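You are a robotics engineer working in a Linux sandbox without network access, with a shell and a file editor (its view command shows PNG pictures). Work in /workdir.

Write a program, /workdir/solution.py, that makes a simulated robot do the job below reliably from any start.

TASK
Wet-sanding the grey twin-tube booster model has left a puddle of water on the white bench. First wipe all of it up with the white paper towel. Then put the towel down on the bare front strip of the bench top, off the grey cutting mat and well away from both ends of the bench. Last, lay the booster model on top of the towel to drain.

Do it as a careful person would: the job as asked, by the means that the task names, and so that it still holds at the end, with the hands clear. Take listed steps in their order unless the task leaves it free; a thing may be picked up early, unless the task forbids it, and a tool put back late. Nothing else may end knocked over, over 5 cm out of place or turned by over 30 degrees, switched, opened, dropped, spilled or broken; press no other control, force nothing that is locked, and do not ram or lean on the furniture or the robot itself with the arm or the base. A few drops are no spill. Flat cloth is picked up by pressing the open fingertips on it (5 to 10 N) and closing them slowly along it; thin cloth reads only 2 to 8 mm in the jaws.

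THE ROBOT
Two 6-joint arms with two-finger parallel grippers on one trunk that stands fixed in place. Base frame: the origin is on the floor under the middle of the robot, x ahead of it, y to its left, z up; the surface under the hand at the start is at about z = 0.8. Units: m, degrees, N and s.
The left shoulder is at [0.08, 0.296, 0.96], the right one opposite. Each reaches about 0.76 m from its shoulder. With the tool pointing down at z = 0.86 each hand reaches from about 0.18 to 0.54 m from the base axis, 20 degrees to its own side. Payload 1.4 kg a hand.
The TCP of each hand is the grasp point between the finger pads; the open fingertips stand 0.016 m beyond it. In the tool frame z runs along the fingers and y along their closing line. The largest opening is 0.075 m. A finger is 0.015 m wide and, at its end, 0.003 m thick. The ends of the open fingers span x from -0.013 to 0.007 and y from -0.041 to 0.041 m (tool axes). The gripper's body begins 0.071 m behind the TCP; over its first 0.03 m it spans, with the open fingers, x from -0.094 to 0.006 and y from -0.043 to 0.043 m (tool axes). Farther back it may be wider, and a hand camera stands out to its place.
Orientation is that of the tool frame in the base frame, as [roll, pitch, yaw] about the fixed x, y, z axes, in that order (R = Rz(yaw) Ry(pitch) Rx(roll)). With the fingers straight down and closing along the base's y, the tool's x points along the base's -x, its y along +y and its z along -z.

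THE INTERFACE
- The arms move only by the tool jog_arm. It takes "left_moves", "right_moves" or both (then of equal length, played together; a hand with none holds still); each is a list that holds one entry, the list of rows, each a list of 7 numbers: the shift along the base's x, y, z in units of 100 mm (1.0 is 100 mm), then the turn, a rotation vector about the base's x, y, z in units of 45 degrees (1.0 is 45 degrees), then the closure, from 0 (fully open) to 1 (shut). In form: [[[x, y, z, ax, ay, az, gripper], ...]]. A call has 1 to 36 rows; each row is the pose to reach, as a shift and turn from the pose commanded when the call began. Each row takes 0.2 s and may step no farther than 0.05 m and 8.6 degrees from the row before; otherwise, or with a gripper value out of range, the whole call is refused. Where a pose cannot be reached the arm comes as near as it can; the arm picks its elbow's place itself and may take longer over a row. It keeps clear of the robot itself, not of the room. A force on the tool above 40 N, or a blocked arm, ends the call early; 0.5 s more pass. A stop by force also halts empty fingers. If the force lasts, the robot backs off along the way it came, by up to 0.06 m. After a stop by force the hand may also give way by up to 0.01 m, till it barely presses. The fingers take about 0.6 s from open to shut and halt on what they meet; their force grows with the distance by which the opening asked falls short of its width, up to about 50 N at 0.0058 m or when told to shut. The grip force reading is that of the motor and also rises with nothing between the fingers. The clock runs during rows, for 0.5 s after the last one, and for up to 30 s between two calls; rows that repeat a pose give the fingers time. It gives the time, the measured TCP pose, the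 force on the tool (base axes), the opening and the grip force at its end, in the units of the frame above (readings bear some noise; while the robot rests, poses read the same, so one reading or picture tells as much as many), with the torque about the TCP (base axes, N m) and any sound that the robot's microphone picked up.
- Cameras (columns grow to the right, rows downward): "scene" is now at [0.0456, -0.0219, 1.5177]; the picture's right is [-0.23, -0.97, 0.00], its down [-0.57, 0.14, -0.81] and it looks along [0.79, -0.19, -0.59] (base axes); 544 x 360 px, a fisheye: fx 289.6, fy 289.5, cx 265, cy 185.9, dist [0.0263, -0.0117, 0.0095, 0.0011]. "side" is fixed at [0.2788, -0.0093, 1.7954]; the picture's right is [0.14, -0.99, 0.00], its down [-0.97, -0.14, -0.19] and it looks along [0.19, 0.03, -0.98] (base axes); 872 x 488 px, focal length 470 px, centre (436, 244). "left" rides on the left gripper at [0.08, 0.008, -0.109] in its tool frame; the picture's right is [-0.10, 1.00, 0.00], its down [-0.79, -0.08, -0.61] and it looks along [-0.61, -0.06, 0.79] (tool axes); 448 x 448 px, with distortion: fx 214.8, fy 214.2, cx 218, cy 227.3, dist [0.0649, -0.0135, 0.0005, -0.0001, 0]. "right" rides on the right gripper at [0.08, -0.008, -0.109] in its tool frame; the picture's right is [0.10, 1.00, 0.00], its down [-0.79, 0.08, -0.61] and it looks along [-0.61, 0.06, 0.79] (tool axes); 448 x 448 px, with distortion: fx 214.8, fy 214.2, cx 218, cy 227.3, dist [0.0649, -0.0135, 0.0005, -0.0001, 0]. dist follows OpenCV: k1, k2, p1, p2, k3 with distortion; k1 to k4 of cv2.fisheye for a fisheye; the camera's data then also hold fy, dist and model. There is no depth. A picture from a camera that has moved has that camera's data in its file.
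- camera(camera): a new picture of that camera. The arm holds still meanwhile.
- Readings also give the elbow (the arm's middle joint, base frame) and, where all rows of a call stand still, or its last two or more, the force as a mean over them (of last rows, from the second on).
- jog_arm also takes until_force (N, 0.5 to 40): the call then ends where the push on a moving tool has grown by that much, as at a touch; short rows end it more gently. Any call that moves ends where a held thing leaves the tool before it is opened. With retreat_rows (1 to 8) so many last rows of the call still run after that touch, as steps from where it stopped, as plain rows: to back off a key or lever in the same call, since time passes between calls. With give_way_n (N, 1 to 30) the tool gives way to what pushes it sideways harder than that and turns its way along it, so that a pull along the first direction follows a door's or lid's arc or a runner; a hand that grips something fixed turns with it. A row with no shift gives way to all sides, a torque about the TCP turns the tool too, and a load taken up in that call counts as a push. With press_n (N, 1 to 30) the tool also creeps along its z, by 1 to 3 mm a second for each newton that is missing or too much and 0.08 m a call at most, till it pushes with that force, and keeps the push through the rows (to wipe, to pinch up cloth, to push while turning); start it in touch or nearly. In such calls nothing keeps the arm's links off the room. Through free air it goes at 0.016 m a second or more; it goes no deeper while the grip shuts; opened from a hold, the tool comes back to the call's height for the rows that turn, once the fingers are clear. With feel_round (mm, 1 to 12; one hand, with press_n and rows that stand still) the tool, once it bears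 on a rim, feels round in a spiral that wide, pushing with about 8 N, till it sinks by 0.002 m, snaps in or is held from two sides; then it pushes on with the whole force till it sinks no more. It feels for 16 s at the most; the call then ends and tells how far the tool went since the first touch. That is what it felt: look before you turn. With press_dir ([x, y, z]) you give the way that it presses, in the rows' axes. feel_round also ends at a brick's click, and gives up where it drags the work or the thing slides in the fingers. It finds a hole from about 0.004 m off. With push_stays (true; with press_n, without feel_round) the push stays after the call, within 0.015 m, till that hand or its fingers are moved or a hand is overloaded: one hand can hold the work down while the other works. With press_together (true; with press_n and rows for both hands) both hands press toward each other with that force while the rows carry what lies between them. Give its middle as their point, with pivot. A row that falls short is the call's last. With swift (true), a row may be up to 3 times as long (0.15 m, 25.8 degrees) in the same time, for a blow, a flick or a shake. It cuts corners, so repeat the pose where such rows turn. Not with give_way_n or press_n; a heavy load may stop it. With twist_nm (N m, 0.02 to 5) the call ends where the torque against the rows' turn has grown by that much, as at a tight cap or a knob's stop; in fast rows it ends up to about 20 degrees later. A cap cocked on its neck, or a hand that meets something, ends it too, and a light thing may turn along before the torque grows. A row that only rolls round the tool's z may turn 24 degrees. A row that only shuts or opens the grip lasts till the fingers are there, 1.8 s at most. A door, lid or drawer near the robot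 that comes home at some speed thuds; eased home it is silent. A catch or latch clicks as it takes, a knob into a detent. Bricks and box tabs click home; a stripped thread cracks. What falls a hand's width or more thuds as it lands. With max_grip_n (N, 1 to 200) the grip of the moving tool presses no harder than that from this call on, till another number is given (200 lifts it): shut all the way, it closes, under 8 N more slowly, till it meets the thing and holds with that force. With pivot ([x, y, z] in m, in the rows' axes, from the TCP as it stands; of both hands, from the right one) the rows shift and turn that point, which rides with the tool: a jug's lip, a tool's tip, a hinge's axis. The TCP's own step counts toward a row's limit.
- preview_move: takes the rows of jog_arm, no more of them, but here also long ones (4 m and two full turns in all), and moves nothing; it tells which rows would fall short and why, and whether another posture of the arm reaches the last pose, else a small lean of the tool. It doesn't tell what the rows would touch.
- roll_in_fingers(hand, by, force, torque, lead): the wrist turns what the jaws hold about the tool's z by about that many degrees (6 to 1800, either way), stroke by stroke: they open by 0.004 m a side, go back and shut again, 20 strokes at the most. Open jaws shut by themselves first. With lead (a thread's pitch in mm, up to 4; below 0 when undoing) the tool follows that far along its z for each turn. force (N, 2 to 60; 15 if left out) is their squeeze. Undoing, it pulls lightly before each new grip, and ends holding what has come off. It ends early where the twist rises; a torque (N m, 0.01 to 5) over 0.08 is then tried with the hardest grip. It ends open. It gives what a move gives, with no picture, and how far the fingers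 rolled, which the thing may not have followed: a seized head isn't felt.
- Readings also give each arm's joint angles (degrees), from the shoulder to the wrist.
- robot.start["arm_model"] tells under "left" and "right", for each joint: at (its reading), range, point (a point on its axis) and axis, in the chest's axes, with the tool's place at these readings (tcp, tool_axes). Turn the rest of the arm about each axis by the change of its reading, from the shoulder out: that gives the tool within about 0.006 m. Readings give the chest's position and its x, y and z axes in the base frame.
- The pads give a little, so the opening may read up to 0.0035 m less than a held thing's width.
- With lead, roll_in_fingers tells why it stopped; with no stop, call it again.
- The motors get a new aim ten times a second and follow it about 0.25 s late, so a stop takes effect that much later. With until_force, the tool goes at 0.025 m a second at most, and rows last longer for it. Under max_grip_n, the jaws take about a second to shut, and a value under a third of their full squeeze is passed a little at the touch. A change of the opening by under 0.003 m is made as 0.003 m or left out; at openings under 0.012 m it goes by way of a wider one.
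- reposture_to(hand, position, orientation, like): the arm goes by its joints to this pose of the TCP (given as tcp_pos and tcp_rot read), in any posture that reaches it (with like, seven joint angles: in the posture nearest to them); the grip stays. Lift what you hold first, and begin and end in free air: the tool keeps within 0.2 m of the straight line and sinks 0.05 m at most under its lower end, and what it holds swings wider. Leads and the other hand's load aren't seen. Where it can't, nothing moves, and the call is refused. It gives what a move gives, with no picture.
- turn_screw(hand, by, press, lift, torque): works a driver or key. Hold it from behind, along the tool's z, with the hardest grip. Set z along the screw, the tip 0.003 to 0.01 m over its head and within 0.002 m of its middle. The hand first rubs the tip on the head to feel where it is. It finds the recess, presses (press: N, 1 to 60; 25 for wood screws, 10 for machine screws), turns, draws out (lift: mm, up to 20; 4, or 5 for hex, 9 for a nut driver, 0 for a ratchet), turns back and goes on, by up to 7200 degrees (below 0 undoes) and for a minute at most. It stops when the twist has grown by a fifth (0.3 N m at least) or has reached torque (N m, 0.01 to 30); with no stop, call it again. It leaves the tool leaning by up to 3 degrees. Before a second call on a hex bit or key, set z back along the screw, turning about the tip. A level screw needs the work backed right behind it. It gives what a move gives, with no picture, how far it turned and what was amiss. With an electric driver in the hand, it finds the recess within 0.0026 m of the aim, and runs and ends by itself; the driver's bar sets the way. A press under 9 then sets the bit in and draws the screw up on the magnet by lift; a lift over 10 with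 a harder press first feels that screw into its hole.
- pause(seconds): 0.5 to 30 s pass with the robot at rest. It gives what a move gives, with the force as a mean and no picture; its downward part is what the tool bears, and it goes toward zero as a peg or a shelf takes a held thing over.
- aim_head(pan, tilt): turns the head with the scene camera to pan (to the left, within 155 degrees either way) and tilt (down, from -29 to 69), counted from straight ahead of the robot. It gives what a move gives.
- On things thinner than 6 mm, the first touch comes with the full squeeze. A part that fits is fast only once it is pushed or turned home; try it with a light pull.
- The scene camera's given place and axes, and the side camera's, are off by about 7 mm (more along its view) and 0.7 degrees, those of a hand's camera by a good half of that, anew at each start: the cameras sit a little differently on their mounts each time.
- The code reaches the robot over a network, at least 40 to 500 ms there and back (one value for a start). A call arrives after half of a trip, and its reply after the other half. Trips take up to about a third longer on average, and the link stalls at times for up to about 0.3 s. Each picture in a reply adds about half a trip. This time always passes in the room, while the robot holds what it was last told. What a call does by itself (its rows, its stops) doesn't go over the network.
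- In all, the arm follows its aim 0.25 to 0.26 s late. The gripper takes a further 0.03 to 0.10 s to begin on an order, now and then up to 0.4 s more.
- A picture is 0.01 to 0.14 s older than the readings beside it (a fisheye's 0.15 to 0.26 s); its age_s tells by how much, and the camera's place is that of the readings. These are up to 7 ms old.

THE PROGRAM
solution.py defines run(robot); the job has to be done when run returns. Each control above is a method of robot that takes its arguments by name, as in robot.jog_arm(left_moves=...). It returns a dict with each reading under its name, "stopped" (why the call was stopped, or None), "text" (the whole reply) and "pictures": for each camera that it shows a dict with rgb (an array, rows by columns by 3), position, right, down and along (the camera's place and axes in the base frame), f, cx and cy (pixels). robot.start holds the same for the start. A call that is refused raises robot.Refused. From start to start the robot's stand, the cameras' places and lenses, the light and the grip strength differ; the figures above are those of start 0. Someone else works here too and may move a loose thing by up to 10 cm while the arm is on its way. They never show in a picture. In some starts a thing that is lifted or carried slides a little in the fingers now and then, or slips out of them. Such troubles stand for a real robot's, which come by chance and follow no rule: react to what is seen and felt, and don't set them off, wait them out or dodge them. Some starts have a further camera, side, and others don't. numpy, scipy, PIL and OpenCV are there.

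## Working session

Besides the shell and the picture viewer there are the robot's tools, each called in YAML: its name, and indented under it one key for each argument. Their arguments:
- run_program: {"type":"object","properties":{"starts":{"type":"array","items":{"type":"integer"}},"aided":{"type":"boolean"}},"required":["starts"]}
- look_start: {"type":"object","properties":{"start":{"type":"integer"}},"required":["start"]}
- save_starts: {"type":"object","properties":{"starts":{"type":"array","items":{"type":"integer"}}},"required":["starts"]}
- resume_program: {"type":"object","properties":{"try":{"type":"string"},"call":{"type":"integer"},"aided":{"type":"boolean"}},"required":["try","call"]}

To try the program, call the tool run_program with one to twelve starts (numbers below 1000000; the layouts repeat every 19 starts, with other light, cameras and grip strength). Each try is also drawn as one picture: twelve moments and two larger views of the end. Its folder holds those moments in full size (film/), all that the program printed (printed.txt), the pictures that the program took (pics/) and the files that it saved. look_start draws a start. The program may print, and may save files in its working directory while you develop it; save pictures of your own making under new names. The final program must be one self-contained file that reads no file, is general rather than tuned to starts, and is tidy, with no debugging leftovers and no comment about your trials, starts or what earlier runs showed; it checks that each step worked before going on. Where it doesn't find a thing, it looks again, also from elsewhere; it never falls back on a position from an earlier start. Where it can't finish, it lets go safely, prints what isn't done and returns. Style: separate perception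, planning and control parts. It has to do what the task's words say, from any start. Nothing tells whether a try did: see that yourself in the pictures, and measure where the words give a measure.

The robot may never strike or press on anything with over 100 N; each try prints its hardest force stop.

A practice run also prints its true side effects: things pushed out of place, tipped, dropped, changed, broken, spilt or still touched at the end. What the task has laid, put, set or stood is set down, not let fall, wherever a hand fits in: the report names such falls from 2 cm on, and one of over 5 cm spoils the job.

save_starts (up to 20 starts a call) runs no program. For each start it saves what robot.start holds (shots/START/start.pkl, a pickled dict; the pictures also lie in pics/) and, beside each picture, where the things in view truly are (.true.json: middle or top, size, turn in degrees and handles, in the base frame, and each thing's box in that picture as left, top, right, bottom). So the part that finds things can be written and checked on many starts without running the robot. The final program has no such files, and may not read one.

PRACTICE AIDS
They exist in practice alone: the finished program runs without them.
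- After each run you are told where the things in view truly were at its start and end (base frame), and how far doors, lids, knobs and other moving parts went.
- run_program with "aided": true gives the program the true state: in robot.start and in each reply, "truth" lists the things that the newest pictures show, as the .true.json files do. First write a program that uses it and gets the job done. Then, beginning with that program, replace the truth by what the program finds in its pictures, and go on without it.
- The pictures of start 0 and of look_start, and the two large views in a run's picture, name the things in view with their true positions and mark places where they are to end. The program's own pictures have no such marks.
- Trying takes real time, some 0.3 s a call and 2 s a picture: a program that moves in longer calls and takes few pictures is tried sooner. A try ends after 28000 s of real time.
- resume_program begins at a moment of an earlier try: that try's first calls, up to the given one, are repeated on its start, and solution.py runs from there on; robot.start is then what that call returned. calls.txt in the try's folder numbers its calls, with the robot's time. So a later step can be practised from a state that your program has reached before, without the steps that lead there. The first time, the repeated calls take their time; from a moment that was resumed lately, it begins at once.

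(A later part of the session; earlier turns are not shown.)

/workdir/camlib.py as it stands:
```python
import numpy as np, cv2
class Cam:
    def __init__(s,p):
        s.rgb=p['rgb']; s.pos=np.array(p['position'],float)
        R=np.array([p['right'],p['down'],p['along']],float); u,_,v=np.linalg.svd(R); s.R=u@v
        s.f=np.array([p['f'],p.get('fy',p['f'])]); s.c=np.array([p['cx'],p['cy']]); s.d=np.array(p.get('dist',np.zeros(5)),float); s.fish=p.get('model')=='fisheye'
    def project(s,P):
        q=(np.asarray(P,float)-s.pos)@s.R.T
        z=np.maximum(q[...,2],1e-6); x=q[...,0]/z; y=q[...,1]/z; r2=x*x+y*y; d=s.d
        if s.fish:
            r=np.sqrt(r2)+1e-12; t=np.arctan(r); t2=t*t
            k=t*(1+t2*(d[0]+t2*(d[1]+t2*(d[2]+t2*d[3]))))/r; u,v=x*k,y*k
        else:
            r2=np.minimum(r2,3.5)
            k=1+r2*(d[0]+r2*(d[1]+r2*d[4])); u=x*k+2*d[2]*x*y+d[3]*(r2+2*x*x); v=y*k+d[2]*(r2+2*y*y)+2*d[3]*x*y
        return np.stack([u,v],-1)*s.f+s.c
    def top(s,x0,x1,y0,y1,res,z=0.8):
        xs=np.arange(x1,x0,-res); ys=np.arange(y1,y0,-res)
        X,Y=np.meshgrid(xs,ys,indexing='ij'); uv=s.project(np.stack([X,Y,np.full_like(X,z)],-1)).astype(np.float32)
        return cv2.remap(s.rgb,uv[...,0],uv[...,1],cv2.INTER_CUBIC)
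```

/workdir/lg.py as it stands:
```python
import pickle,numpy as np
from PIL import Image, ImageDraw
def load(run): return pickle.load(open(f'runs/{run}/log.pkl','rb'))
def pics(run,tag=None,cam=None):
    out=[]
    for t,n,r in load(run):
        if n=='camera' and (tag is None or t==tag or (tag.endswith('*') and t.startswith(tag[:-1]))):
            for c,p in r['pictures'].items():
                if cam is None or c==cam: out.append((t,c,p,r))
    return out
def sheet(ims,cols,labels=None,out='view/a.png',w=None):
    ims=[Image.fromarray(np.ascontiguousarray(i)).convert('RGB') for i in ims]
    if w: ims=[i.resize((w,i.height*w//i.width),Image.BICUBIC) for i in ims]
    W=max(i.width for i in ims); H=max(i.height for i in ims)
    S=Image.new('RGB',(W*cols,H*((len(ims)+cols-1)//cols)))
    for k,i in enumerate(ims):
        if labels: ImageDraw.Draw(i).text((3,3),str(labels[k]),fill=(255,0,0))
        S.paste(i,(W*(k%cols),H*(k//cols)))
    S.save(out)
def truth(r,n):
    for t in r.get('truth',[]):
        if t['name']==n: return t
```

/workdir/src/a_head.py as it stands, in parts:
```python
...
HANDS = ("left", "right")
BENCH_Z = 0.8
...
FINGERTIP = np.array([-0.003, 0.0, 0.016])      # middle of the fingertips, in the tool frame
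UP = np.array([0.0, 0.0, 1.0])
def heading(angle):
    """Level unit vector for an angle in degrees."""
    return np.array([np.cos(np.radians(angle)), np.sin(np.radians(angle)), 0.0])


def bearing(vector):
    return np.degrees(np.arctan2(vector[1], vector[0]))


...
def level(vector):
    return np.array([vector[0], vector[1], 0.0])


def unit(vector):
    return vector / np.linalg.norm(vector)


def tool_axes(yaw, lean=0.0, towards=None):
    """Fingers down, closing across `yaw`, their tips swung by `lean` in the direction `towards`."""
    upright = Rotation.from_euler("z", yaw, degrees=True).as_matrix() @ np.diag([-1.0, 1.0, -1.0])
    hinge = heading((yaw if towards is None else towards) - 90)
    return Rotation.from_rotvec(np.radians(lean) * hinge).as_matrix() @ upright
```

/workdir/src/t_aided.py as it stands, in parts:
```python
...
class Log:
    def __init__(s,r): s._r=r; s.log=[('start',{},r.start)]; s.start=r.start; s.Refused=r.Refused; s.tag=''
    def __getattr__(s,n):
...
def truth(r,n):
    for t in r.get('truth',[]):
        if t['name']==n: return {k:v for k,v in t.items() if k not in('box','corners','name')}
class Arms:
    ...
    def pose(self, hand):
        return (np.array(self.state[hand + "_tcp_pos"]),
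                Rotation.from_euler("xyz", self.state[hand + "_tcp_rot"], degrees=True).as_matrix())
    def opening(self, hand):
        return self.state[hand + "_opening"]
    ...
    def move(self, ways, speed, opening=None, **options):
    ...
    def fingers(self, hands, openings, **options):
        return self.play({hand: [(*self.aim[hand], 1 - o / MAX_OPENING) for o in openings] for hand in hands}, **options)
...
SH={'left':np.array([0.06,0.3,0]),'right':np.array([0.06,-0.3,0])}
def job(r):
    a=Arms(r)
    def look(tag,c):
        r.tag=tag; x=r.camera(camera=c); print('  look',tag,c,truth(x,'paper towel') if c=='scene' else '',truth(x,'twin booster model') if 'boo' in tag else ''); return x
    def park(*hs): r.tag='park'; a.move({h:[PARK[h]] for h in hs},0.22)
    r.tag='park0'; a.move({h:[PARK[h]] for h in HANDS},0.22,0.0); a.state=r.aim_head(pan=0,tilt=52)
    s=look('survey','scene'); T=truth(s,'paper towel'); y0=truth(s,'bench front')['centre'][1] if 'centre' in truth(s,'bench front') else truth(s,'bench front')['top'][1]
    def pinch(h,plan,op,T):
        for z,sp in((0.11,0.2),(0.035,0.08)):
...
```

View /workdir/view/a.png

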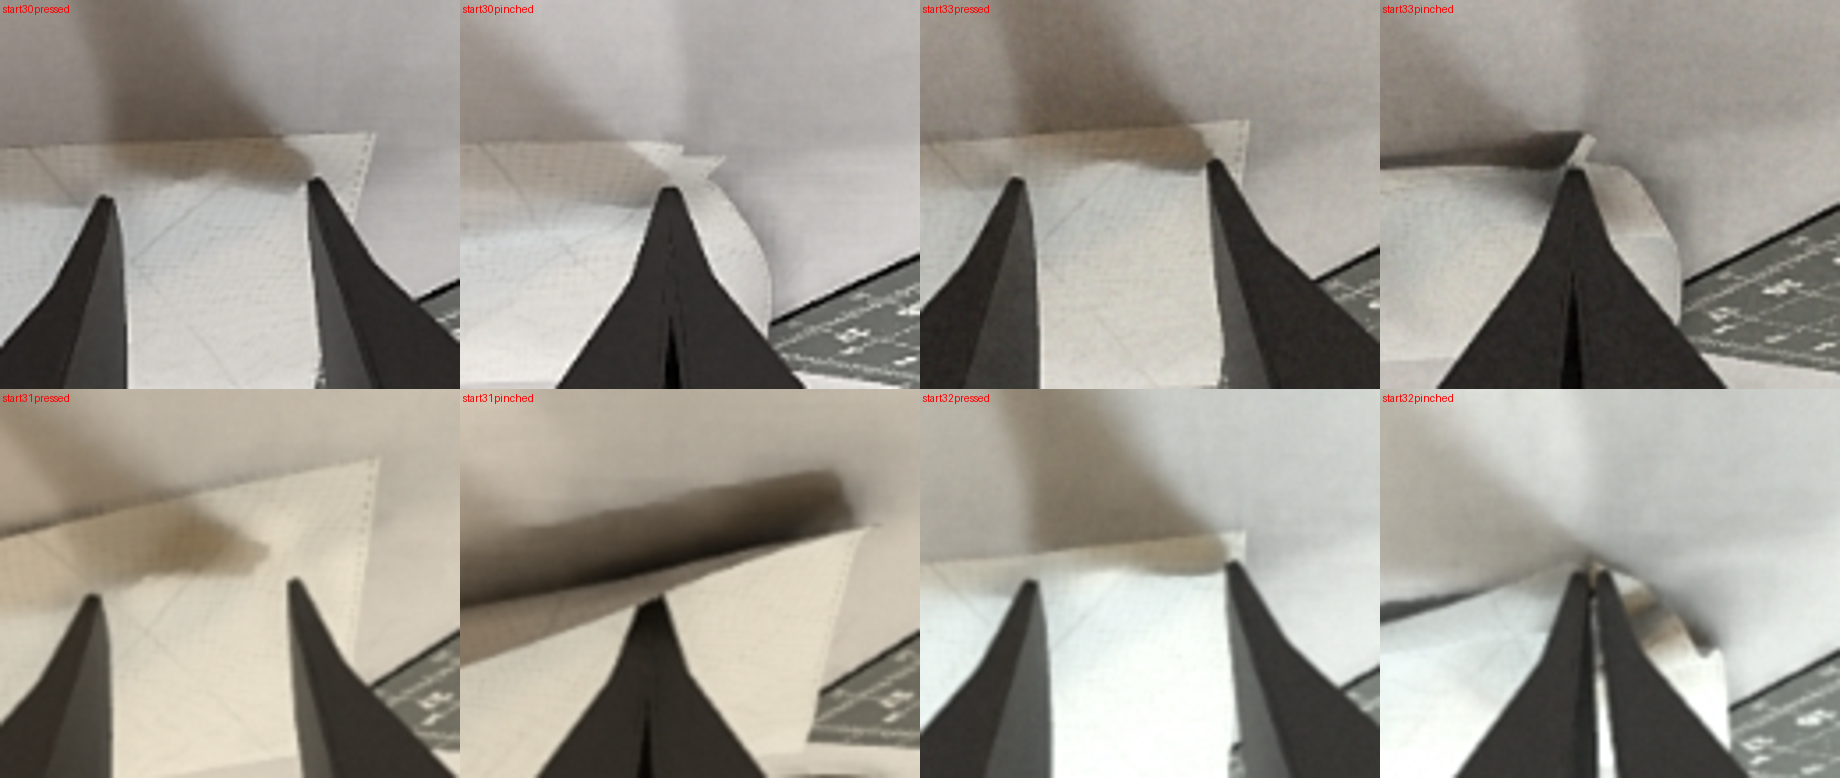

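```bash
cd /workdir && cat > tilt.py <<'E'
import numpy as np, cv2
from scipy.optimize import least_squares
from scipy.spatial.transform import Rotation
from camlib import Cam
def segs(cam):
    g=cv2.cvtColor(cam.rgb,cv2.COLOR_RGB2GRAY)
    L=cv2.createLineSegmentDetector(cv2.LSD_REFINE_STD).detect(g)[0].reshape(-1,2,2)
    ln=np.linalg.norm(L[:,0]-L[:,1],axis=1); L=L[ln>12]; ln=ln[ln>12]
    K=np.array([[cam.f[0],0,cam.c[0]],[0,cam.f[1],cam.c[1]],[0,0,1]])
    u=cv2.undistortPoints(L.reshape(-1,1,2).astype(float),K,cam.d).reshape(-1,2,2)
    rays=np.concatenate([u,np.ones(u.shape[:2]+(1,))],-1)@cam.R
    rays/=np.linalg.norm(rays,axis=-1,keepdims=True)
    n=np.cross(rays[:,0],rays[:,1]); n/=np.linalg.norm(n,axis=1,keepdims=True)
    return L,ln,n,rays
def tilt(cam):
    L,ln,n,rays=segs(cam)
    g=np.radians(np.arange(-9,9.1,1.0)); G=np.stack(np.meshgrid(g,g,g),-1).reshape(-1,3)
    Rs=Rotation.from_rotvec(G).as_matrix()
    w=np.minimum(ln,60)
    def sc(Rs,s): return (np.exp(-(np.abs(np.einsum('kij,nj->kni',Rs,n)).min(-1)/np.radians(s))**2/2)*w).sum(-1)
    v=G[np.argmax(sc(Rs,0.8))]
    r=least_squares(lambda v:np.abs(n@Rotation.from_rotvec(v).as_matrix().T).min(1)*w/30,v,loss='cauchy',f_scale=0.007)
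    e=np.abs(n@Rotation.from_rotvec(r.x).as_matrix().T); inl=e.min(1)<0.015
    return r.x,[int(ln[inl&(e.argmin(1)==k)].sum()) for k in range(3)],(L,inl,e.argmin(1))
if __name__=='__main__':
    from lg import *
    import glob,os
    np.set_printoptions(precision=1,suppress=True,linewidth=170)
    for run in [os.path.basename(p) for p in sorted(glob.glob('runs/01[345]*'))]:
        log=load(run); last=None; out={}
        for t,n,r in log:
            if n=='jog_arm': last=r
            if n=='camera' and t in('hover110','hover35','pressed','pinched'):
                h=list(r['pictures'])[0]; cam=Cam(r['pictures'][h]); v,sup,_=tilt(cam)
                R=Rotation.from_rotvec(v).as_matrix()@Rotation.from_euler('xyz',last[h+'_tcp_rot'],degrees=True).as_matrix()
                out.setdefault(h,[]).append('%5.1f'%np.degrees(np.arcsin(R[2,1])))
                if t=='pressed': out[h+'v']=(np.degrees(v),sup)
                if t=='pinched': out[h].append(last[h+'_opening'])
        for h in('right','left'):
            if h in out: print(run,h[0],*out[h],*out[h+'v'])
E
python tilt.py
```

```text
013_start1 r   0.8   1.3   0.9   1.6 0.001 [ 1.1 -4.  -2.9] [522, 1482, 193]
013_start3 r   0.5   1.0   1.2   0.9 0.0015 [ 0.7 -3.1 -0.5] [382, 1232, 316]
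013_start3 l   1.6   1.7   1.1   1.0 0.0011 [ 1.4  0.1 -3.4] [625, 671, 247]
014_start20 r   0.9   0.9   1.2   0.1 0.0 [ 1.  -4.2 -1.3] [428, 1247, 173]
014_start21 r  -0.2   0.9  -0.1   0.7 0.0016 [-1.4  2.9 -0.3] [381, 895, 333]
014_start21 l   2.5   2.6   2.3   3.0 0.0 [ 2.2 -0.9 -1.1] [646, 983, 115]
014_start22 r  -0.7  -0.8   0.0  -1.0 0.0 [-0.2 -3.4 -2.6] [344, 1603, 157]
014_start23 r   0.8  -0.2   0.3   0.3 0.0 [-0. -2. -2.] [418, 1400, 157]
014_start24 r  -0.5  -0.5  -0.2  -0.3 0.0016 [-0.6 -1.3  3.6] [371, 1324, 386]
014_start24 l  -1.0  -1.5  -1.6  -2.1 0.0015 [-0.3  1.6  0.7] [383, 909, 327]
014_start25 r  -2.2  -2.2  -1.8  -0.8 0.0016 [-3.   2.1  0.1] [294, 918, 262]
014_start25 l   1.3   1.6   1.1   0.5 0.0016 [ 0.7 -0.7 -1.6] [657, 876, 317]
014_start26 r   0.3   0.5   0.9   0.4 0.0 [ 0.3 -1.  -3. ] [535, 1228, 61]
014_start27 r  -3.5   1.0   1.8  -3.0 0.0016 [-1.   9.1  5.2] [351, 1112, 207]
014_start27 l   1.3   0.8   0.9   1.0 0.0 [ 0.6 -0.9 -3.3] [444, 1133, 282]
014_start28 r  -1.9  -0.9  -1.1  -0.2 0.0016 [-2.1  1.   0.6] [442, 897, 335]
014_start28 l   1.2   1.3   1.7   1.6 0.0014 [ 0.6 -1.9  2.9] [381, 689, 305]
014_start29 r   0.1   0.2  -0.1   0.5 0.0016 [-1.   0.5 -0.1] [672, 1431, 245]
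014_start29 l   0.5   0.3   0.4  -0.4 0.0016 [-1.1 -1.2 -2.4] [626, 915, 380]
015_start30 r   0.0   0.4  -0.0   0.1 0.0016 [-0.4 -1.9 -0.6] [267, 1011, 110]
015_start30 l  -2.0  -1.5  -1.3  -0.7 0.0 [-1.8  0.7  0.3] [654, 1136, 204]
015_start31 r  -0.9  -1.2  -0.4   0.5 0.0015 [-1.6  2.9 -3.2] [387, 1144, 243]
015_start31 l   4.9   5.3   5.3   5.5 0.0 [ 0.7 -6.  -2.5] [743, 1158, 390]
015_start32 r   0.3   0.1   0.1   0.7 0.0017 [ 0.  -1.5 -3.5] [469, 1175, 190]
015_start32 l   1.0   0.7   0.2  -0.1 0.0017 [ 1.2  0.4 -3.1] [787, 1006, 328]
015_start33 r   0.6   0.4   0.4   0.6 0.0014 [ 0.1 -3.7 -1.3] [649, 1267, 294]
015_start33 l   1.2   0.4  -0.4   0.9 0.0 [-0.7 -0.3 -0.7] [660, 918, 259]
```

```bash
cd /workdir && cat runs/015_start30/calls.txt | cut -c1-100 | head -20; python - <<'E'
s=open('src/t_aided.py').read()
base=s[:s.index('def job(r):')]
base=base.replace("            if n=='jog_arm':\n                for h in HANDS:","            if n=='jog_arm' and s.loud:\n                for h in HANDS:").replace("s.tag=''","s.tag=''; s.loud=False")
open('src/t_base.py','w').write(base)
E
cat > src/t_pinch.py <<'E'
def job(r,variants):
    r.start=r.pause(seconds=0.5); a=Arms(r); a.grip={'left':1-a.opening('left')/0.075,'right':1.0}; a.grip['left']=float(np.clip(a.grip['left'],0,1))
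    def towel(): return truth(r.camera(camera='scene'),'paper towel')
    home=a.aim['right']; h='left'; B0=None
    for k,(op,F,slack,nc,npress) in enumerate(variants):
        r.tag='v%d'%k
        a.move({'right':[home]},0.05)
        D,C,B,A=np.array(towel()['own_corners']); u=unit(level(A-B)); 
        if B0 is None: B0=B
        if slack: a.move({'right':[(home[0]-slack*u,home[1])]},0.05); D,C,B,A=np.array(towel()['own_corners']); u=unit(level(A-B))
        v=np.cross(UP,u); v*=np.sign(v@(C-B))
        tip=B+(op/2+0.010)*u+0.020*v; R=tool_axes(bearing(v),24); tip=tip-0.004*unit(level(tip-SH[h])); p=tip-R@FINGERTIP; p[2]=BENCH_Z+0.08
        a.move({h:[(p,R)]},0.2,op); a.move({h:[(p-0.045*UP,R)]},0.08)
        P=dict(press_n=F,press_dir=[0,0,-1])
        a.fingers([h],[op]*npress,**P); s1=a.state; r.tag='pressed%d'%k; r.camera(camera=h)
        a.fingers([h],np.linspace(op,0,nc+1)[1:],**P); s2=a.state; r.tag='pinched%d'%k; r.camera(camera=h)
        a.move({h:[(a.aim[h][0]+0.05*UP,R)]},0.08); a.aim[h]=(a.pose(h)[0]+0.005*UP,R); o=a.opening(h)
        T=towel(); B2=np.array(T['own_corners'][2])
        print((op,F,slack,nc,npress),'OK ' if o>0.0002 else 'MISS',o,'Fz',s1['left_ft_force'][2],s2['left_ft_force'][2],'slide',(1000*np.linalg.norm(level(np.array(s1['left_tcp_pos'])-p))).round(),(1000*np.linalg.norm(level(np.array(s2['left_tcp_pos'])-p))).round(),'dt',round(s2['clock']-s1['clock'],1),'dB',((B2-B)*1000).round(),T['lies_open'])
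        if o>0.0002:
            a.move({'right':[home]},0.05); a.move({h:[(a.aim[h][0]+level(B0-B2)*0.5-0.005*UP,R)]},0.05)
        a.fingers([h],[0.02,0.04,0.05]); a.move({h:[(a.aim[h][0]+0.05*UP,R)]},0.1)
def run(robot):
    r=Log(robot); t0=time.time()
    try: job(r,VARIANTS)
    finally:
        pickle.dump(r.log,open('log.pkl','wb')); print('real',time.time()-t0)
E
(cat src/a_head.py src/t_base.py src/t_pinch.py; echo "VARIANTS=[(0.036,6,0,5,20),(0.036,6,0.025,5,20),(0.05,6,0,5,20),(0.036,9,0,5,20),(0.036,6,0,5,10),(0.05,6,0.025,8,20),(0.036,6,0,5,20)]") > solution.py
```

```text
1 2.2 s jog_arm
2 3.4 s aim_head
3 3.5 s camera
4 6.5 s jog_arm
5 6.6 s camera
6 8.2 s jog_arm
7 8.3 s camera
8 10.9 s jog_arm
9 11.0 s camera
10 13.6 s jog_arm
11 13.7 s camera
12 15.2 s jog_arm
13 19.8 s jog_arm
14 19.9 s camera
15 20.0 s camera
16 23.7 s jog_arm
17 23.8 s camera
18 25.5 s jog_arm
19 25.6 s camera
20 28.2 s jog_arm
```

resume_program:
  try: "015_start30"
  call: 13
  aided: true

```text
start 30: the program ran to its end; ended at 129 s after 89 calls; force stops 0; side effects: paper towel is still touched; paper towel was laid on the spill, not wiped over it; picture: runs/016_start30/film.png
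truly, at the start (base frame, m): paper towel middle [0.61, -0.11, 0.802], its own corners [[0.475, -0.196, 0.803], [0.754, -0.179, 0.803], [0.745, -0.024, 0.802], [0.466, -0.041, 0.803]], 100% lying open; bench front top [0.345, 0.0, 0.8], turned -90.0 degrees; twin booster model middle [0.603, 0.096, 0.818], turned -126.0 degrees; display base middle [0.58, -0.275, 0.81], turned -90.0 degrees; curled sandpaper middle [0.66, 0.073, 0.804], its own corners [[0.66, 0.102, 0.802], [0.634, 0.062, 0.802], [0.661, 0.044, 0.802], [0.687, 0.085, 0.802]], 100% lying open; wide brush middle [0.593, -0.367, 0.804], turned 1.0 degrees; unpainted model wing middle [0.55, 0.425, 0.802], turned -95.0 degrees; cutting mat middle [0.672, 0.051, 0.801], turned -90.0 degrees; black clamp handle middle [0.625, 0.355, 0.807], turned to -0.0 degrees (shut 0.0, open 40.0); round brush middle [0.601, -0.394, 0.804], turned 4.0 degrees; spring clamp middle [0.637, 0.367, 0.807], turned -52.0 degrees
truly, at the end (base frame, m): paper towel middle [0.37, -0.21, 0.805], its own corners [[0.3, -0.346, 0.804], [0.52, -0.177, 0.805], [0.405, -0.101, 0.801], [0.245, -0.25, 0.815]], 86% lying open; bench front top [0.345, 0.0, 0.8], turned -90.0 degrees; twin booster model middle [0.603, 0.096, 0.818], turned -126.0 degrees; display base middle [0.58, -0.275, 0.81], turned -90.0 degrees; wide brush middle [0.593, -0.367, 0.804], turned 1.0 degrees; cutting mat middle [0.672, 0.051, 0.801], turned -90.0 degrees; curled sandpaper middle [0.66, 0.073, 0.804], its own corners [[0.66, 0.102, 0.802], [0.634, 0.062, 0.802], [0.661, 0.044, 0.802], [0.687, 0.085, 0.802]], 100% lying open; round brush middle [0.601, -0.394, 0.804], turned 4.0 degrees; fine brush middle [0.61, -0.427, 0.804], turned 7.0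 degrees; water cup middle [0.767, 0.04, 0.821], turned -90.0 degrees
truly, parts that move: black clamp handle turns from 0 (shut) to 40 (open) degrees: -0 at the start, -0 to -0 on the way, -0 at the end; vice jaw slides from 0 (shut) to 80 (open) mm: 0 at the start, 0 to 0 on the way, 0 at the end; vice screw bar turns from 0 (shut) to 200 (open) degrees: 0 at the start, 0 to 0 on the way, 0 at the end; booth fan switch turns from -13 (shut) to 13 (open) degrees: -13 at the start, -13 to -13 on the way, -13 at the end; booth light switch turns from -13 (shut) to 13 (open) degrees: -13 at the start, -13 to -13 on the way, -13 at the end
(0.036, 6, 0, 5, 20) MISS 0.0 Fz 6.4 8.4 slide 17.0 25.0 dt 8.1 dB [-12. -16.   0.] 0.93
(0.036, 6, 0.025, 5, 20) MISS 0.0 Fz 6.0 6.6 slide 16.0 19.0 dt 2.3 dB [-3. -9.  0.] 0.91
(0.05, 6, 0, 5, 20) MISS 0.0 Fz 6.1 4.7 slide 19.0 21.0 dt 2.1 dB [-16. -16.   0.] 0.87
(0.036, 9, 0, 5, 20) MISS 0.0 Fz 7.9 9.5 slide 24.0 32.0 dt 3.3 dB [-11. -14.   1.] 0.83
(0.036, 6, 0, 5, 10) MISS 0.0 Fz 4.3 4.1 slide 4.0 6.0 dt 1.7 dB [-15. -11.   2.] 0.85
(0.05, 6, 0.025, 8, 20) MISS 0.0 Fz 2.1 0.8 slide 4.0 3.0 dt 1.6 dB [0. 0. 0.] 0.81
(0.036, 6, 0, 5, 20) MISS 0.0 Fz 6.1 8.0 slide 16.0 19.0 dt 2.5 dB [-12.  -9.  -1.] 0.83
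real 369.10398268699646
```

resume_program:
  try: "015_start33"
  call: 13
  aided: true

```text
start 33: the program ran to its end; ended at 143 s after 95 calls; force stops 0; side effects: paper towel is still touched; paper towel was laid on the spill, not wiped over it; picture: runs/017_start33/film.png
truly, at the start (base frame, m): paper towel middle [0.61, -0.11, 0.802], its own corners [[0.475, -0.196, 0.803], [0.754, -0.179, 0.803], [0.745, -0.024, 0.802], [0.466, -0.041, 0.803]], 100% lying open; bench front top [0.345, 0.0, 0.8], turned -90.0 degrees; twin booster model middle [0.603, 0.097, 0.818], turned -126.0 degrees; unpainted model wing middle [0.55, 0.425, 0.802], turned -95.0 degrees; curled sandpaper middle [0.66, 0.073, 0.804], its own corners [[0.66, 0.102, 0.802], [0.634, 0.062, 0.802], [0.661, 0.045, 0.802], [0.687, 0.085, 0.802]], 100% lying open; display base middle [0.58, -0.275, 0.81], turned -90.0 degrees; black clamp handle middle [0.625, 0.355, 0.807], turned to -0.0 degrees (shut 0.0, open 40.0); cutting mat middle [0.672, 0.051, 0.801], turned -90.0 degrees; spring clamp middle [0.637, 0.367, 0.807], turned -52.0 degrees
truly, at the end (base frame, m): paper towel middle [0.368, -0.185, 0.804], its own corners [[0.322, -0.329, 0.804], [0.494, -0.117, 0.8], [0.384, -0.089, 0.8], [0.253, -0.244, 0.805]], 69% lying open; bench front top [0.345, 0.0, 0.8], turned -90.0 degrees; twin booster model middle [0.603, 0.097, 0.818], turned -126.0 degrees; display base middle [0.58, -0.275, 0.81], turned -90.0 degrees; cutting mat middle [0.672, 0.051, 0.801], turned -90.0 degrees; curled sandpaper middle [0.66, 0.073, 0.804], its own corners [[0.66, 0.102, 0.802], [0.634, 0.062, 0.802], [0.661, 0.045, 0.802], [0.687, 0.085, 0.802]],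 100% lying open; wide brush middle [0.593, -0.366, 0.804], turned 1.0 degrees; round brush middle [0.601, -0.394, 0.804], turned 4.0 degrees; fine brush middle [0.61, -0.427, 0.804], turned 7.0 degrees; booth fan switch middle [0.604, -0.486, 0.831], turned to -13.0 degrees (shut -13.0, open 13.0); water cup middle [0.767, 0.04, 0.821], turned -90.0 degrees; booth light switch middle [0.604, -0.514, 0.831], turned to -13.0 degrees (shut -13.0, open 13.0)
truly, parts that move: black clamp handle turns from 0 (shut) to 40 (open) degrees: -0 at the start, -0 to -0 on the way, -0 at the end; vice jaw slides from 0 (shut) to 80 (open) mm: 0 at the start, 0 to 0 on the way, 0 at the end; vice screw bar turns from 0 (shut) to 200 (open) degrees: 0 at the start, 0 to 0 on the way, 0 at the end; booth fan switch turns from -13 (shut) to 13 (open) degrees: -13 at the start, -13 to -13 on the way, -13 at the end; booth light switch turns from -13 (shut) to 13 (open) degrees: -13 at the start, -13 to -13 on the way, -13 at the end; shaker switch turns from -13 (shut) to 13 (open) degrees: -13 at the start, -13 to -13 on the way, -13 at the end
(0.036, 6, 0, 5, 20) MISS 0.0 Fz 6.7 6.9 slide 17.0 21.0 dt 2.8 dB [ -9. -16.   5.] 0.93
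(0.036, 6, 0.025, 5, 20) OK  0.0017 Fz 6.5 8.2 slide 16.0 24.0 dt 3.3 dB [-17. -11.   5.] 0.78
(0.05, 6, 0, 5, 20) OK  0.002 Fz 7.1 7.7 slide 15.0 21.0 dt 7.1 dB [-19. -13.   0.] 0.69
(0.036, 9, 0, 5, 20) OK  0.0017 Fz 9.4 8.9 slide 23.0 31.0 dt 3.1 dB [ -6. -12.   0.] 0.69
(0.036, 6, 0, 5, 10) MISS 0.0 Fz 4.0 5.6 slide 4.0 4.0 dt 2.3 dB [ 1. -2.  1.] 0.7
(0.05, 6, 0.025, 8, 20) MISS 0.0 Fz 5.9 8.3 slide 14.0 23.0 dt 8.1 dB [-19. -13.   0.] 0.66
(0.036, 6, 0, 5, 20) MISS 0.0 Fz 7.3 7.9 slide 16.0 20.0 dt 3.0 dB [-16.  -7.   0.] 0.68
real 430.44091963768005
```

```bash
cd /workdir && cat > t.py <<'E'
from lg import *
ims=[];lab=[]
for run in ['016_start30','017_start33']:
  for k in range(6):
    for tag in('pressed','pinched'):
        for t,c,p,r in pics(run,tag+str(k),'left'):
            ims.append(p['rgb'][140:280,130:320]); lab.append(run[4:]+t)
sheet(ims,6,lab,w=315)
E
python t.py
```

```text
(no output)
```

View /workdir/view/a.png

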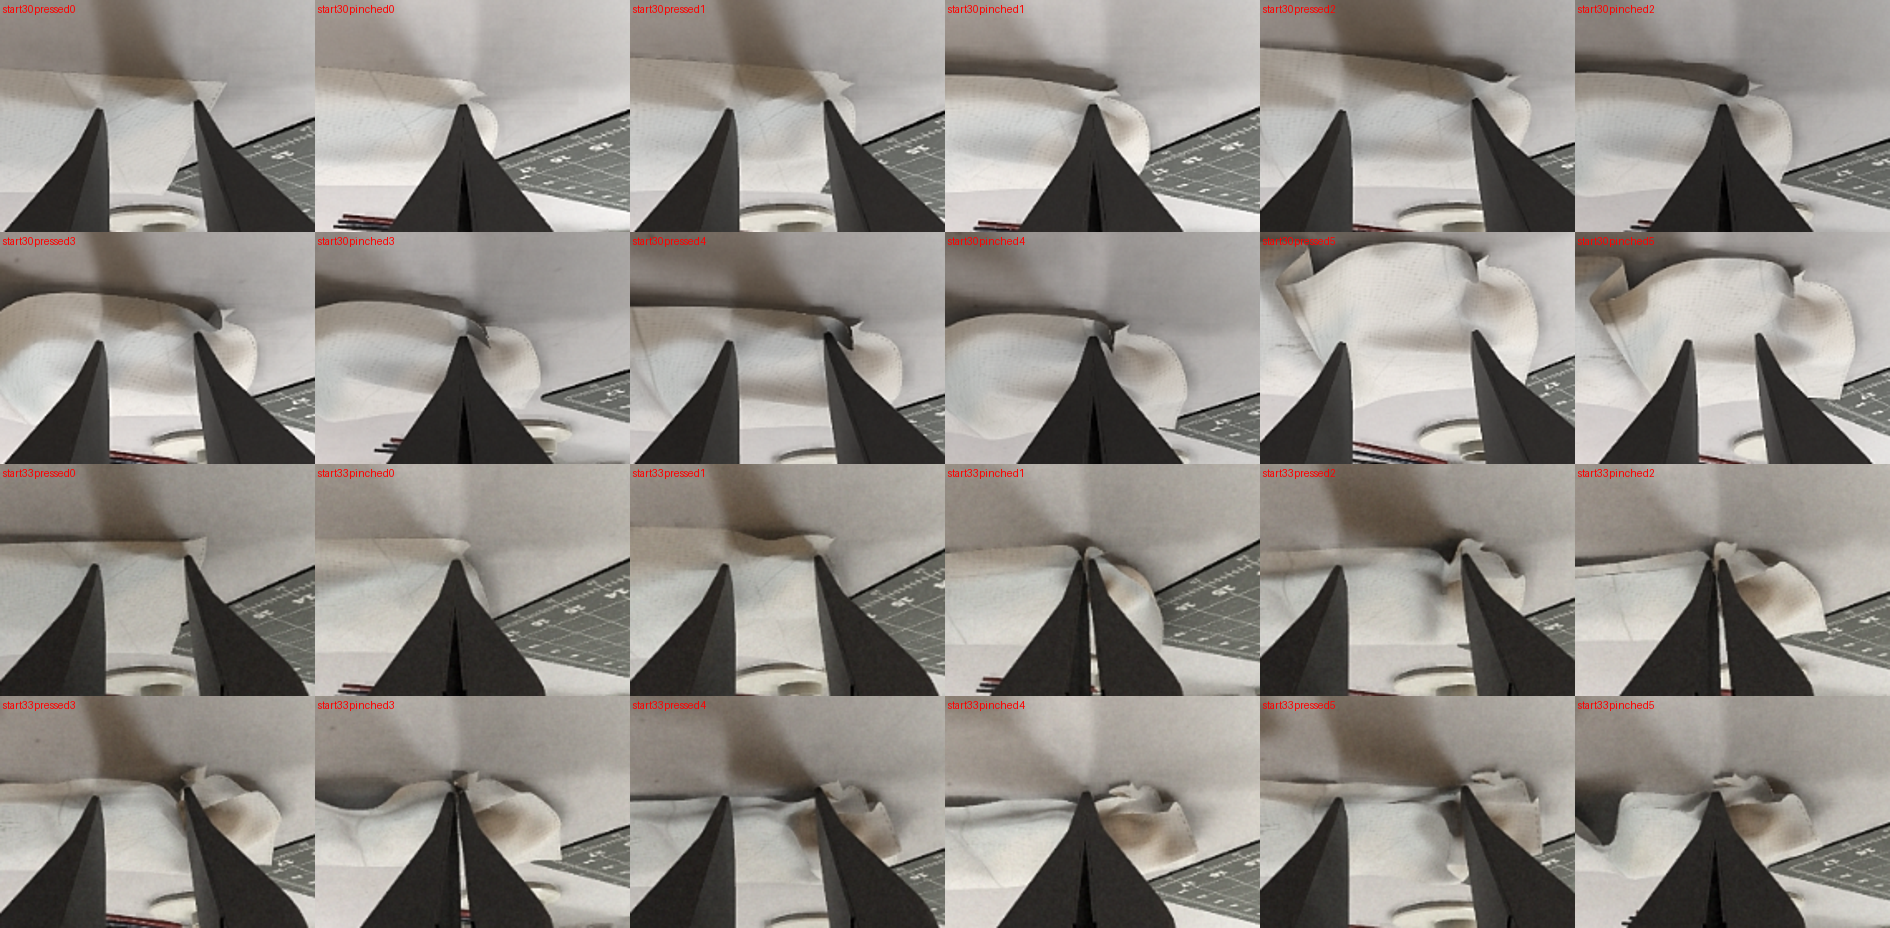

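```bash
cd /workdir && cat > t.py <<'E'
from lg import *
from camlib import Cam
ims=[];lab=[]
for t,c,p,r in pics('015_start32'):
    if t in('laid boo','inspect','end boo','between'): ims.append(Cam(p).top(0.15,0.6,-0.25,0.3,0.0012)); lab.append(t+' '+c)
for run in ['004_start2','005_start9']:
    import glob
    fs=sorted(glob.glob(f'runs/{run}/pics/*side.png')); print(run,len(fs))
    for f in fs[-3:]:
        im=np.array(Image.open(f).convert('RGB'))[130:420,260:620]; ims.append(im); lab.append(f)
sheet(ims,4,lab,w=458)
E
python t.py; tail -n 32 runs/005_start9/solution.py | cut -c1-260
```

```text
004_start2 4
005_start9 9
        n=int(max(1,np.ceil(np.linalg.norm(p-pp)/step),np.ceil(np.degrees(np.linalg.norm(w))/6)))
        for k in range(1,n+1):
            rows.append(np.r_[(pp+(p-pp)*k/n-p0)*10,Rot.from_matrix(Rot.from_rotvec(w*k/n).as_matrix()@RR@R0.T).as_rotvec(degrees=True)/45,g])
        pp,RR=p,R
    return rows
def run(robot):
    b=Bot(robot); h='left'
    b.go('right',[0.25,-0.45,1.0],tool(0))
    r=robot.aim_head(pan=0,tilt=52); b.rec(r,'head')
    t=truth(robot.start,'paper towel'); c=np.array(t['own_corners'])
    near=(c[0]+c[3])/2; far=(c[1]+c[2])/2; u=(far-near)/np.linalg.norm(far-near)
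    p=near+u*0.022
    # lean about the closing line only
    R=tool(-25,30)
    def snap(tag):
        r=b.cam('side'); print(tag,truth(r,'paper towel'))
    b.go(h,p+[0,0,0.10],R,grip=0.5)
    b.go(h,p+[0,0,0.03],R);b.go(h,p+[0,0,0.025],R);b.cam(h)
    b.jog(h,[[0,0,0,0,0,0,0.5]]*8,'press',press_n=7,press_dir=[0,0,-1])
    b.jog(h,[[0,0,0,0,0,0,g] for g in np.linspace(0.5,1,10)]+[[0,0,0,0,0,0,1]]*1,'pinch',press_n=7,press_dir=[0,0,-1]); b.grip[h]=1
    b.cam(h);snap('pinched')
    p1=b.pose(h)[0]
    b.go(h,p1+[0,0,0.04],R,step=0.02)
    b.go(h,[0.30,p1[1],0.835],tool(-10,10),step=0.02); snap('pulled')
    b.jog(h,path_rows(b,h,[([0.28,p1[1]+0.05,0.832],tool(-40,5)),([0.33,0.11,0.83],tool(-80,0))],0.015,1)); snap('turned')
    b.jog(h,[[0,0,0,0,0,0,1]]*5,'press',press_n=4,press_dir=[0,0,-1])
    for y in [0.22,0.33,0.44,0.52]:
        q=b.pose(h)[0]
        b.jog(h,path_rows(b,h,[([0.35,y,q[2]],tool(-80 if y<0.4 else -70,0))],0.004,1),'wipe',press_n=4,press_dir=[0,0,-1]); snap('wipe')
    b.cam('scene')
    robot.pause(seconds=30); snap('30s'); b.cam('scene')
    b.save()
```

View /workdir/view/a.png

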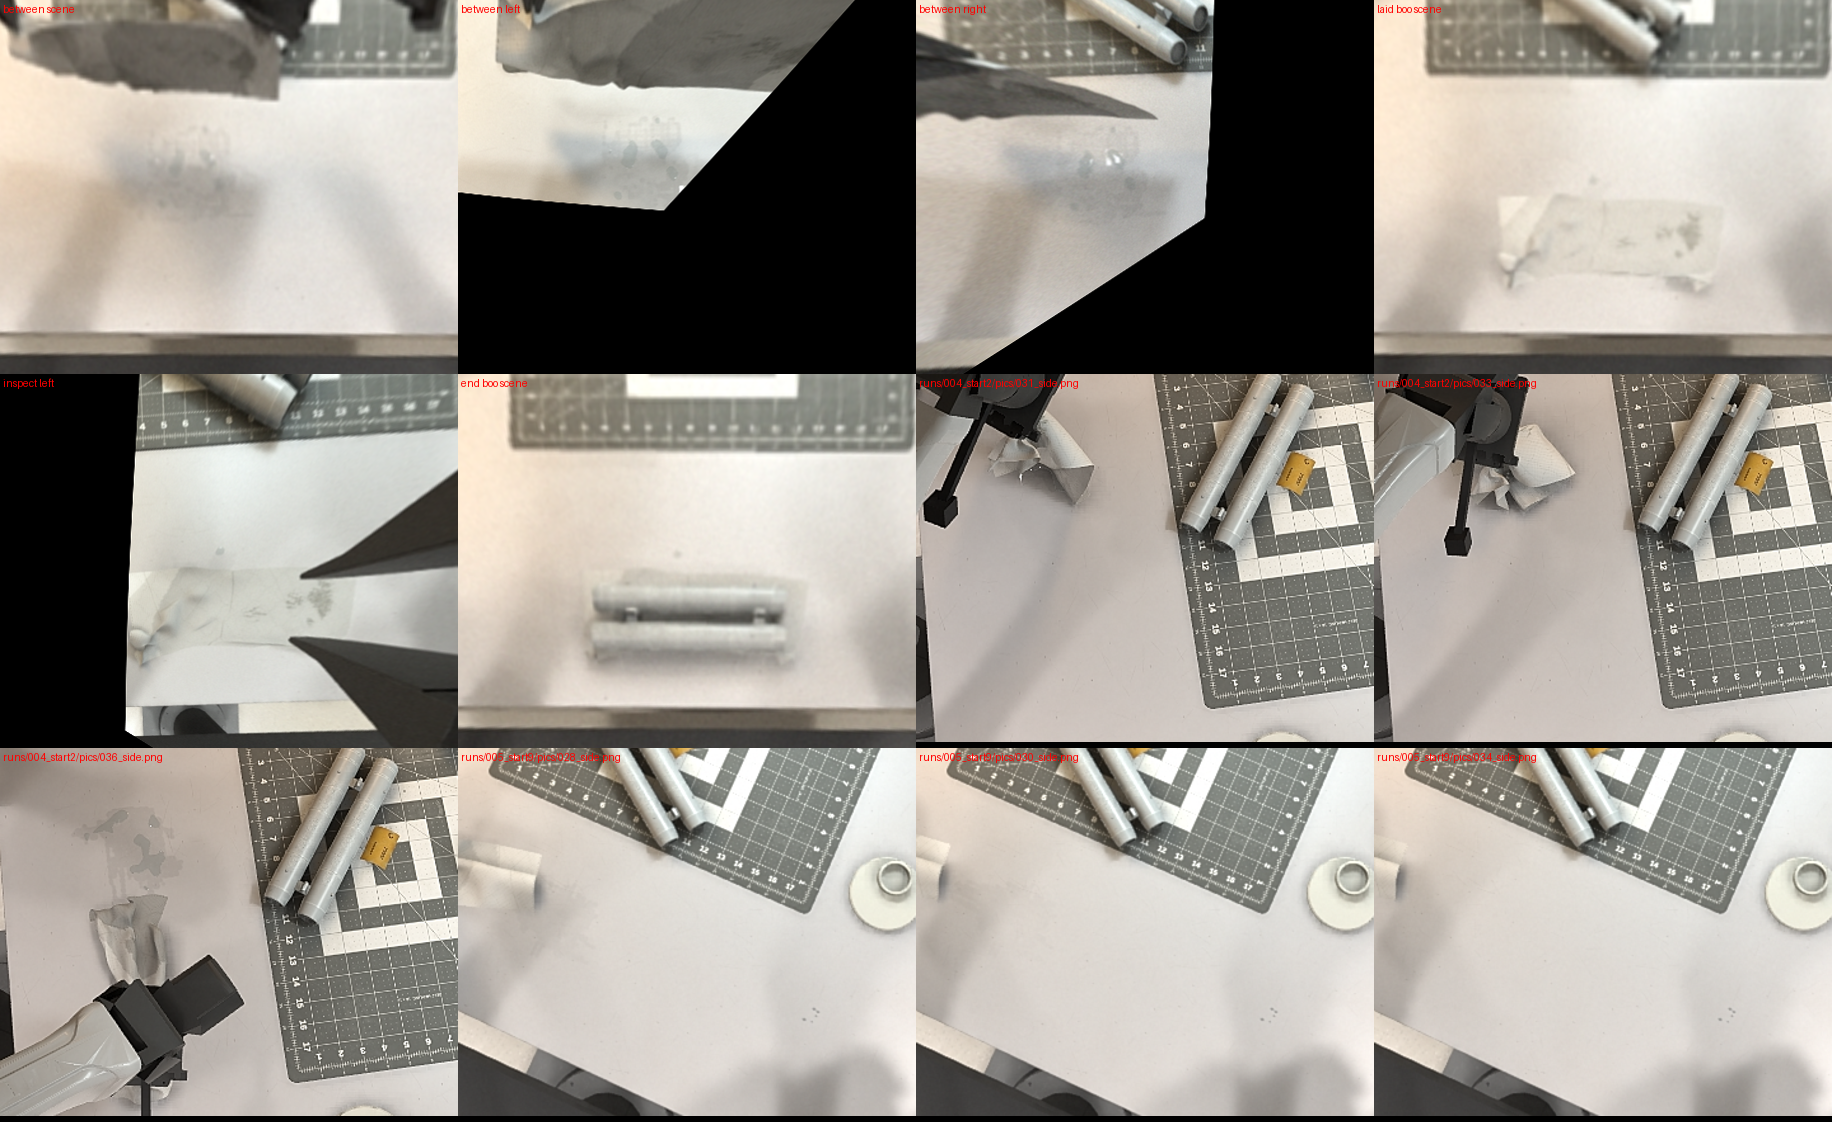

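```bash
cd /workdir && python - <<'E'
cam=open('camlib.py').read(); t=open('tilt.py').read(); t=t[t.index('def segs'):t.index("if __name__")]
open('src/t_tilt.py','w').write(cam+t)
E
cat > src/t_pinch.py <<'E'
def true_roll(a,x,h):
    v,sup,_=tilt(Cam(x['pictures'][h])); R=Rotation.from_rotvec(v).as_matrix()@a.pose(h)[1]
    return np.degrees(np.arcsin(R[2,1]))
def attempt(r,a,h,op,inside,roll,F,npress,back=0.0,lean=24,edge=0.02,nc=5):
    def towel(): return truth(r.camera(camera='scene'),'paper towel')
    D,C,B,A=np.array(towel()['own_corners'])
    if h=='left': K=B; u=unit(level(A-B)); v=np.cross(UP,u); v*=np.sign(v@(C-B)); yaw=bearing(v)
    else: K=A; u=unit(level(D-A)); v=unit(level(B-A)); yaw=bearing(v)+5
    tip=K+(op/2+inside)*u+edge*v; R=tool_axes(yaw,lean); tip=tip-0.004*unit(level(tip-SH[h])); p=tip-R@FINGERTIP; p[2]=BENCH_Z+0.08
    a.move({h:[(p,R)]},0.2,op); a.move({h:[(p-0.04*UP,R)]},0.08); r.tag='hover'; r0=true_roll(a,r.camera(camera=h),h)
    if roll is not None:
        R2=Rotation.from_rotvec(np.radians(roll-r0)*heading(yaw)).as_matrix()@R; p=p+(R-R2)@FINGERTIP; p[2]=BENCH_Z+0.08; R=R2
    a.move({h:[(p-0.048*UP+back*0.012*heading(yaw),R)]},0.08)
    P=dict(press_n=F,press_dir=[float(x) for x in unit(-UP-back*heading(yaw))])
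    a.fingers([h],[op]*npress,**P); s1=a.state; r.tag='pressed'; r1=true_roll(a,r.camera(camera=h),h)
    a.fingers([h],np.linspace(op,0,nc+1)[1:],**P); s2=a.state; r.tag='pinched'; r2=true_roll(a,r.camera(camera=h),h)
    a.move({h:[(a.aim[h][0]+0.05*UP,R)]},0.08); a.aim[h]=(a.pose(h)[0]+0.005*UP,R); o=a.opening(h)
    r.tag='after'; T=towel(); K2=np.array(T['own_corners'][2 if h=='left' else 3])
    print(h,(op,inside,roll,F,npress,back),'OK ' if o>0.0002 else 'MISS',o,'roll %.1f %.1f %.1f'%(r0,r1,r2),'Fz',s1[h+'_ft_force'][2],s2[h+'_ft_force'][2],'slide',[(1000*(np.array(s[h+'_tcp_pos'])-p)@heading(yaw)).round() for s in(s1,s2)],'dt',round(s2['clock']-s1['clock'],1),'dK',((K2-K)*1000).round(),T['lies_open'])
    return o>0.0002
def run(robot):
    r=Log(robot); t0=time.time()
    try:
        r.start=r.pause(seconds=0.5); a=Arms(r); a.grip={'left':0.0,'right':1.0}
        attempt(r,a,'left',*VARIANT)
    finally:
        pickle.dump(r.log,open('log.pkl','wb')); print('real',time.time()-t0)
E
cat > mk.sh <<'E'
(cat src/a_head.py src/t_base.py src/t_tilt.py src/t_pinch.py; echo "VARIANT=$1") > solution.py
E
sh mk.sh "(0.048,-0.006,-3,6,12)"
```

```text
(no output)
```

resume_program:
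  try: "015_start30"
  call: 13
  aided: true

```text
start 30: the program ran to its end; ended at 39 s after 12 calls; force stops 0; side effects: paper towel is still touched; paper towel was laid on the spill, not wiped over it; picture: runs/018_start30/film.png
truly, at the start (base frame, m): paper towel middle [0.61, -0.11, 0.802], its own corners [[0.475, -0.196, 0.803], [0.754, -0.179, 0.803], [0.745, -0.024, 0.802], [0.466, -0.041, 0.803]], 100% lying open; bench front top [0.345, 0.0, 0.8], turned -90.0 degrees; twin booster model middle [0.603, 0.096, 0.818], turned -126.0 degrees; display base middle [0.58, -0.275, 0.81], turned -90.0 degrees; curled sandpaper middle [0.66, 0.073, 0.804], its own corners [[0.66, 0.102, 0.802], [0.634, 0.062, 0.802], [0.661, 0.044, 0.802], [0.687, 0.085, 0.802]], 100% lying open; wide brush middle [0.593, -0.367, 0.804], turned 1.0 degrees; unpainted model wing middle [0.55, 0.425, 0.802], turned -95.0 degrees; cutting mat middle [0.672, 0.051, 0.801], turned -90.0 degrees; black clamp handle middle [0.625, 0.355, 0.807], turned to -0.0 degrees (shut 0.0, open 40.0); round brush middle [0.601, -0.394, 0.804], turned 4.0 degrees; spring clamp middle [0.637, 0.367, 0.807], turned -52.0 degrees
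truly, at the end (base frame, m): paper towel middle [0.378, -0.193, 0.804], its own corners [[0.317, -0.335, 0.804], [0.524, -0.159, 0.804], [0.436, -0.075, 0.8], [0.252, -0.247, 0.813]], 74% lying open; bench front top [0.345, 0.0, 0.8], turned -90.0 degrees; twin booster model middle [0.603, 0.096, 0.818], turned -126.0 degrees; display base middle [0.58, -0.275, 0.81], turned -90.0 degrees; cutting mat middle [0.672, 0.051, 0.801], turned -90.0 degrees; curled sandpaper middle [0.66, 0.073, 0.804], its own corners [[0.66, 0.102, 0.802], [0.634, 0.062, 0.802], [0.661, 0.044, 0.802], [0.687, 0.085, 0.802]], 100% lying open; wide brush middle [0.593, -0.367, 0.804], turned 1.0 degrees; round brush middle [0.601, -0.394, 0.804], turned 4.0 degrees; water cup middle [0.767, 0.04, 0.821], turned -90.0 degrees; fine brush middle [0.61, -0.427, 0.804], turned 7.0 degrees
truly, parts that move: black clamp handle turns from 0 (shut) to 40 (open) degrees: -0 at the start, -0 to -0 on the way, -0 at the end; shaker switch turns from -13 (shut) to 13 (open) degrees: -13 at the start, -13 to -13 on the way, -13 at the end
left (0.048, -0.006, -3, 6, 12, 0.0) OK  0.0016 roll -2.2 -2.6 -3.6 Fz 6.6 8.6 slide [np.float64(5.0), np.float64(23.0)] dt 7.2 dK [ -8. -11.   0.] 0.74
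real 68.65207576751709
```

```bash
cd /workdir && sh mk.sh "(0.036,0.010,1,6,12)"
```

```text
(no output)
```

resume_program:
  try: "015_start30"
  call: 13
  aided: true

```text
start 30: the program ran to its end; ended at 35 s after 12 calls; force stops 0; side effects: paper towel is still touched; paper towel was laid on the spill, not wiped over it; picture: runs/019_start30/film.png
truly, at the start (base frame, m): paper towel middle [0.61, -0.11, 0.802], its own corners [[0.475, -0.196, 0.803], [0.754, -0.179, 0.803], [0.745, -0.024, 0.802], [0.466, -0.041, 0.803]], 100% lying open; bench front top [0.345, 0.0, 0.8], turned -90.0 degrees; twin booster model middle [0.603, 0.096, 0.818], turned -126.0 degrees; display base middle [0.58, -0.275, 0.81], turned -90.0 degrees; curled sandpaper middle [0.66, 0.073, 0.804], its own corners [[0.66, 0.102, 0.802], [0.634, 0.062, 0.802], [0.661, 0.044, 0.802], [0.687, 0.085, 0.802]], 100% lying open; wide brush middle [0.593, -0.367, 0.804], turned 1.0 degrees; unpainted model wing middle [0.55, 0.425, 0.802], turned -95.0 degrees; cutting mat middle [0.672, 0.051, 0.801], turned -90.0 degrees; black clamp handle middle [0.625, 0.355, 0.807], turned to -0.0 degrees (shut 0.0, open 40.0); round brush middle [0.601, -0.394, 0.804], turned 4.0 degrees; spring clamp middle [0.637, 0.367, 0.807], turned -52.0 degrees
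truly, at the end (base frame, m): paper towel middle [0.376, -0.199, 0.803], its own corners [[0.311, -0.341, 0.804], [0.527, -0.165, 0.805], [0.433, -0.066, 0.805], [0.249, -0.248, 0.814]], 82% lying open; bench front top [0.345, 0.0, 0.8], turned -90.0 degrees; twin booster model middle [0.603, 0.096, 0.818], turned -126.0 degrees; display base middle [0.58, -0.275, 0.81], turned -90.0 degrees; cutting mat middle [0.672, 0.051, 0.801], turned -90.0 degrees; curled sandpaper middle [0.66, 0.073, 0.804], its own corners [[0.66, 0.102, 0.802], [0.634, 0.062, 0.802], [0.661, 0.044, 0.802], [0.687, 0.085, 0.802]], 100% lying open; wide brush middle [0.593, -0.367, 0.804], turned 1.0 degrees; round brush middle [0.601, -0.394, 0.804], turned 4.0 degrees; water cup middle [0.767, 0.04, 0.821], turned -90.0 degrees; fine brush middle [0.61, -0.427, 0.804], turned 7.0 degrees
truly, parts that move: black clamp handle turns from 0 (shut) to 40 (open) degrees: -0 at the start, -0 to -0 on the way, -0 at the end; shaker switch turns from -13 (shut) to 13 (open) degrees: -13 at the start, -13 to -13 on the way, -13 at the end
left (0.036, 0.01, 1, 6, 12, 0.0) MISS 0.0 roll -2.2 0.6 1.2 Fz 5.3 6.7 slide [np.float64(13.0), np.float64(18.0)] dt 2.9 dK [-11.  -2.   5.] 0.82
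real 50.725056648254395
```

```bash
cd /workdir && sh mk.sh "(0.066,0.008,None,8,14,0.5)"
```

```text
(no output)
```

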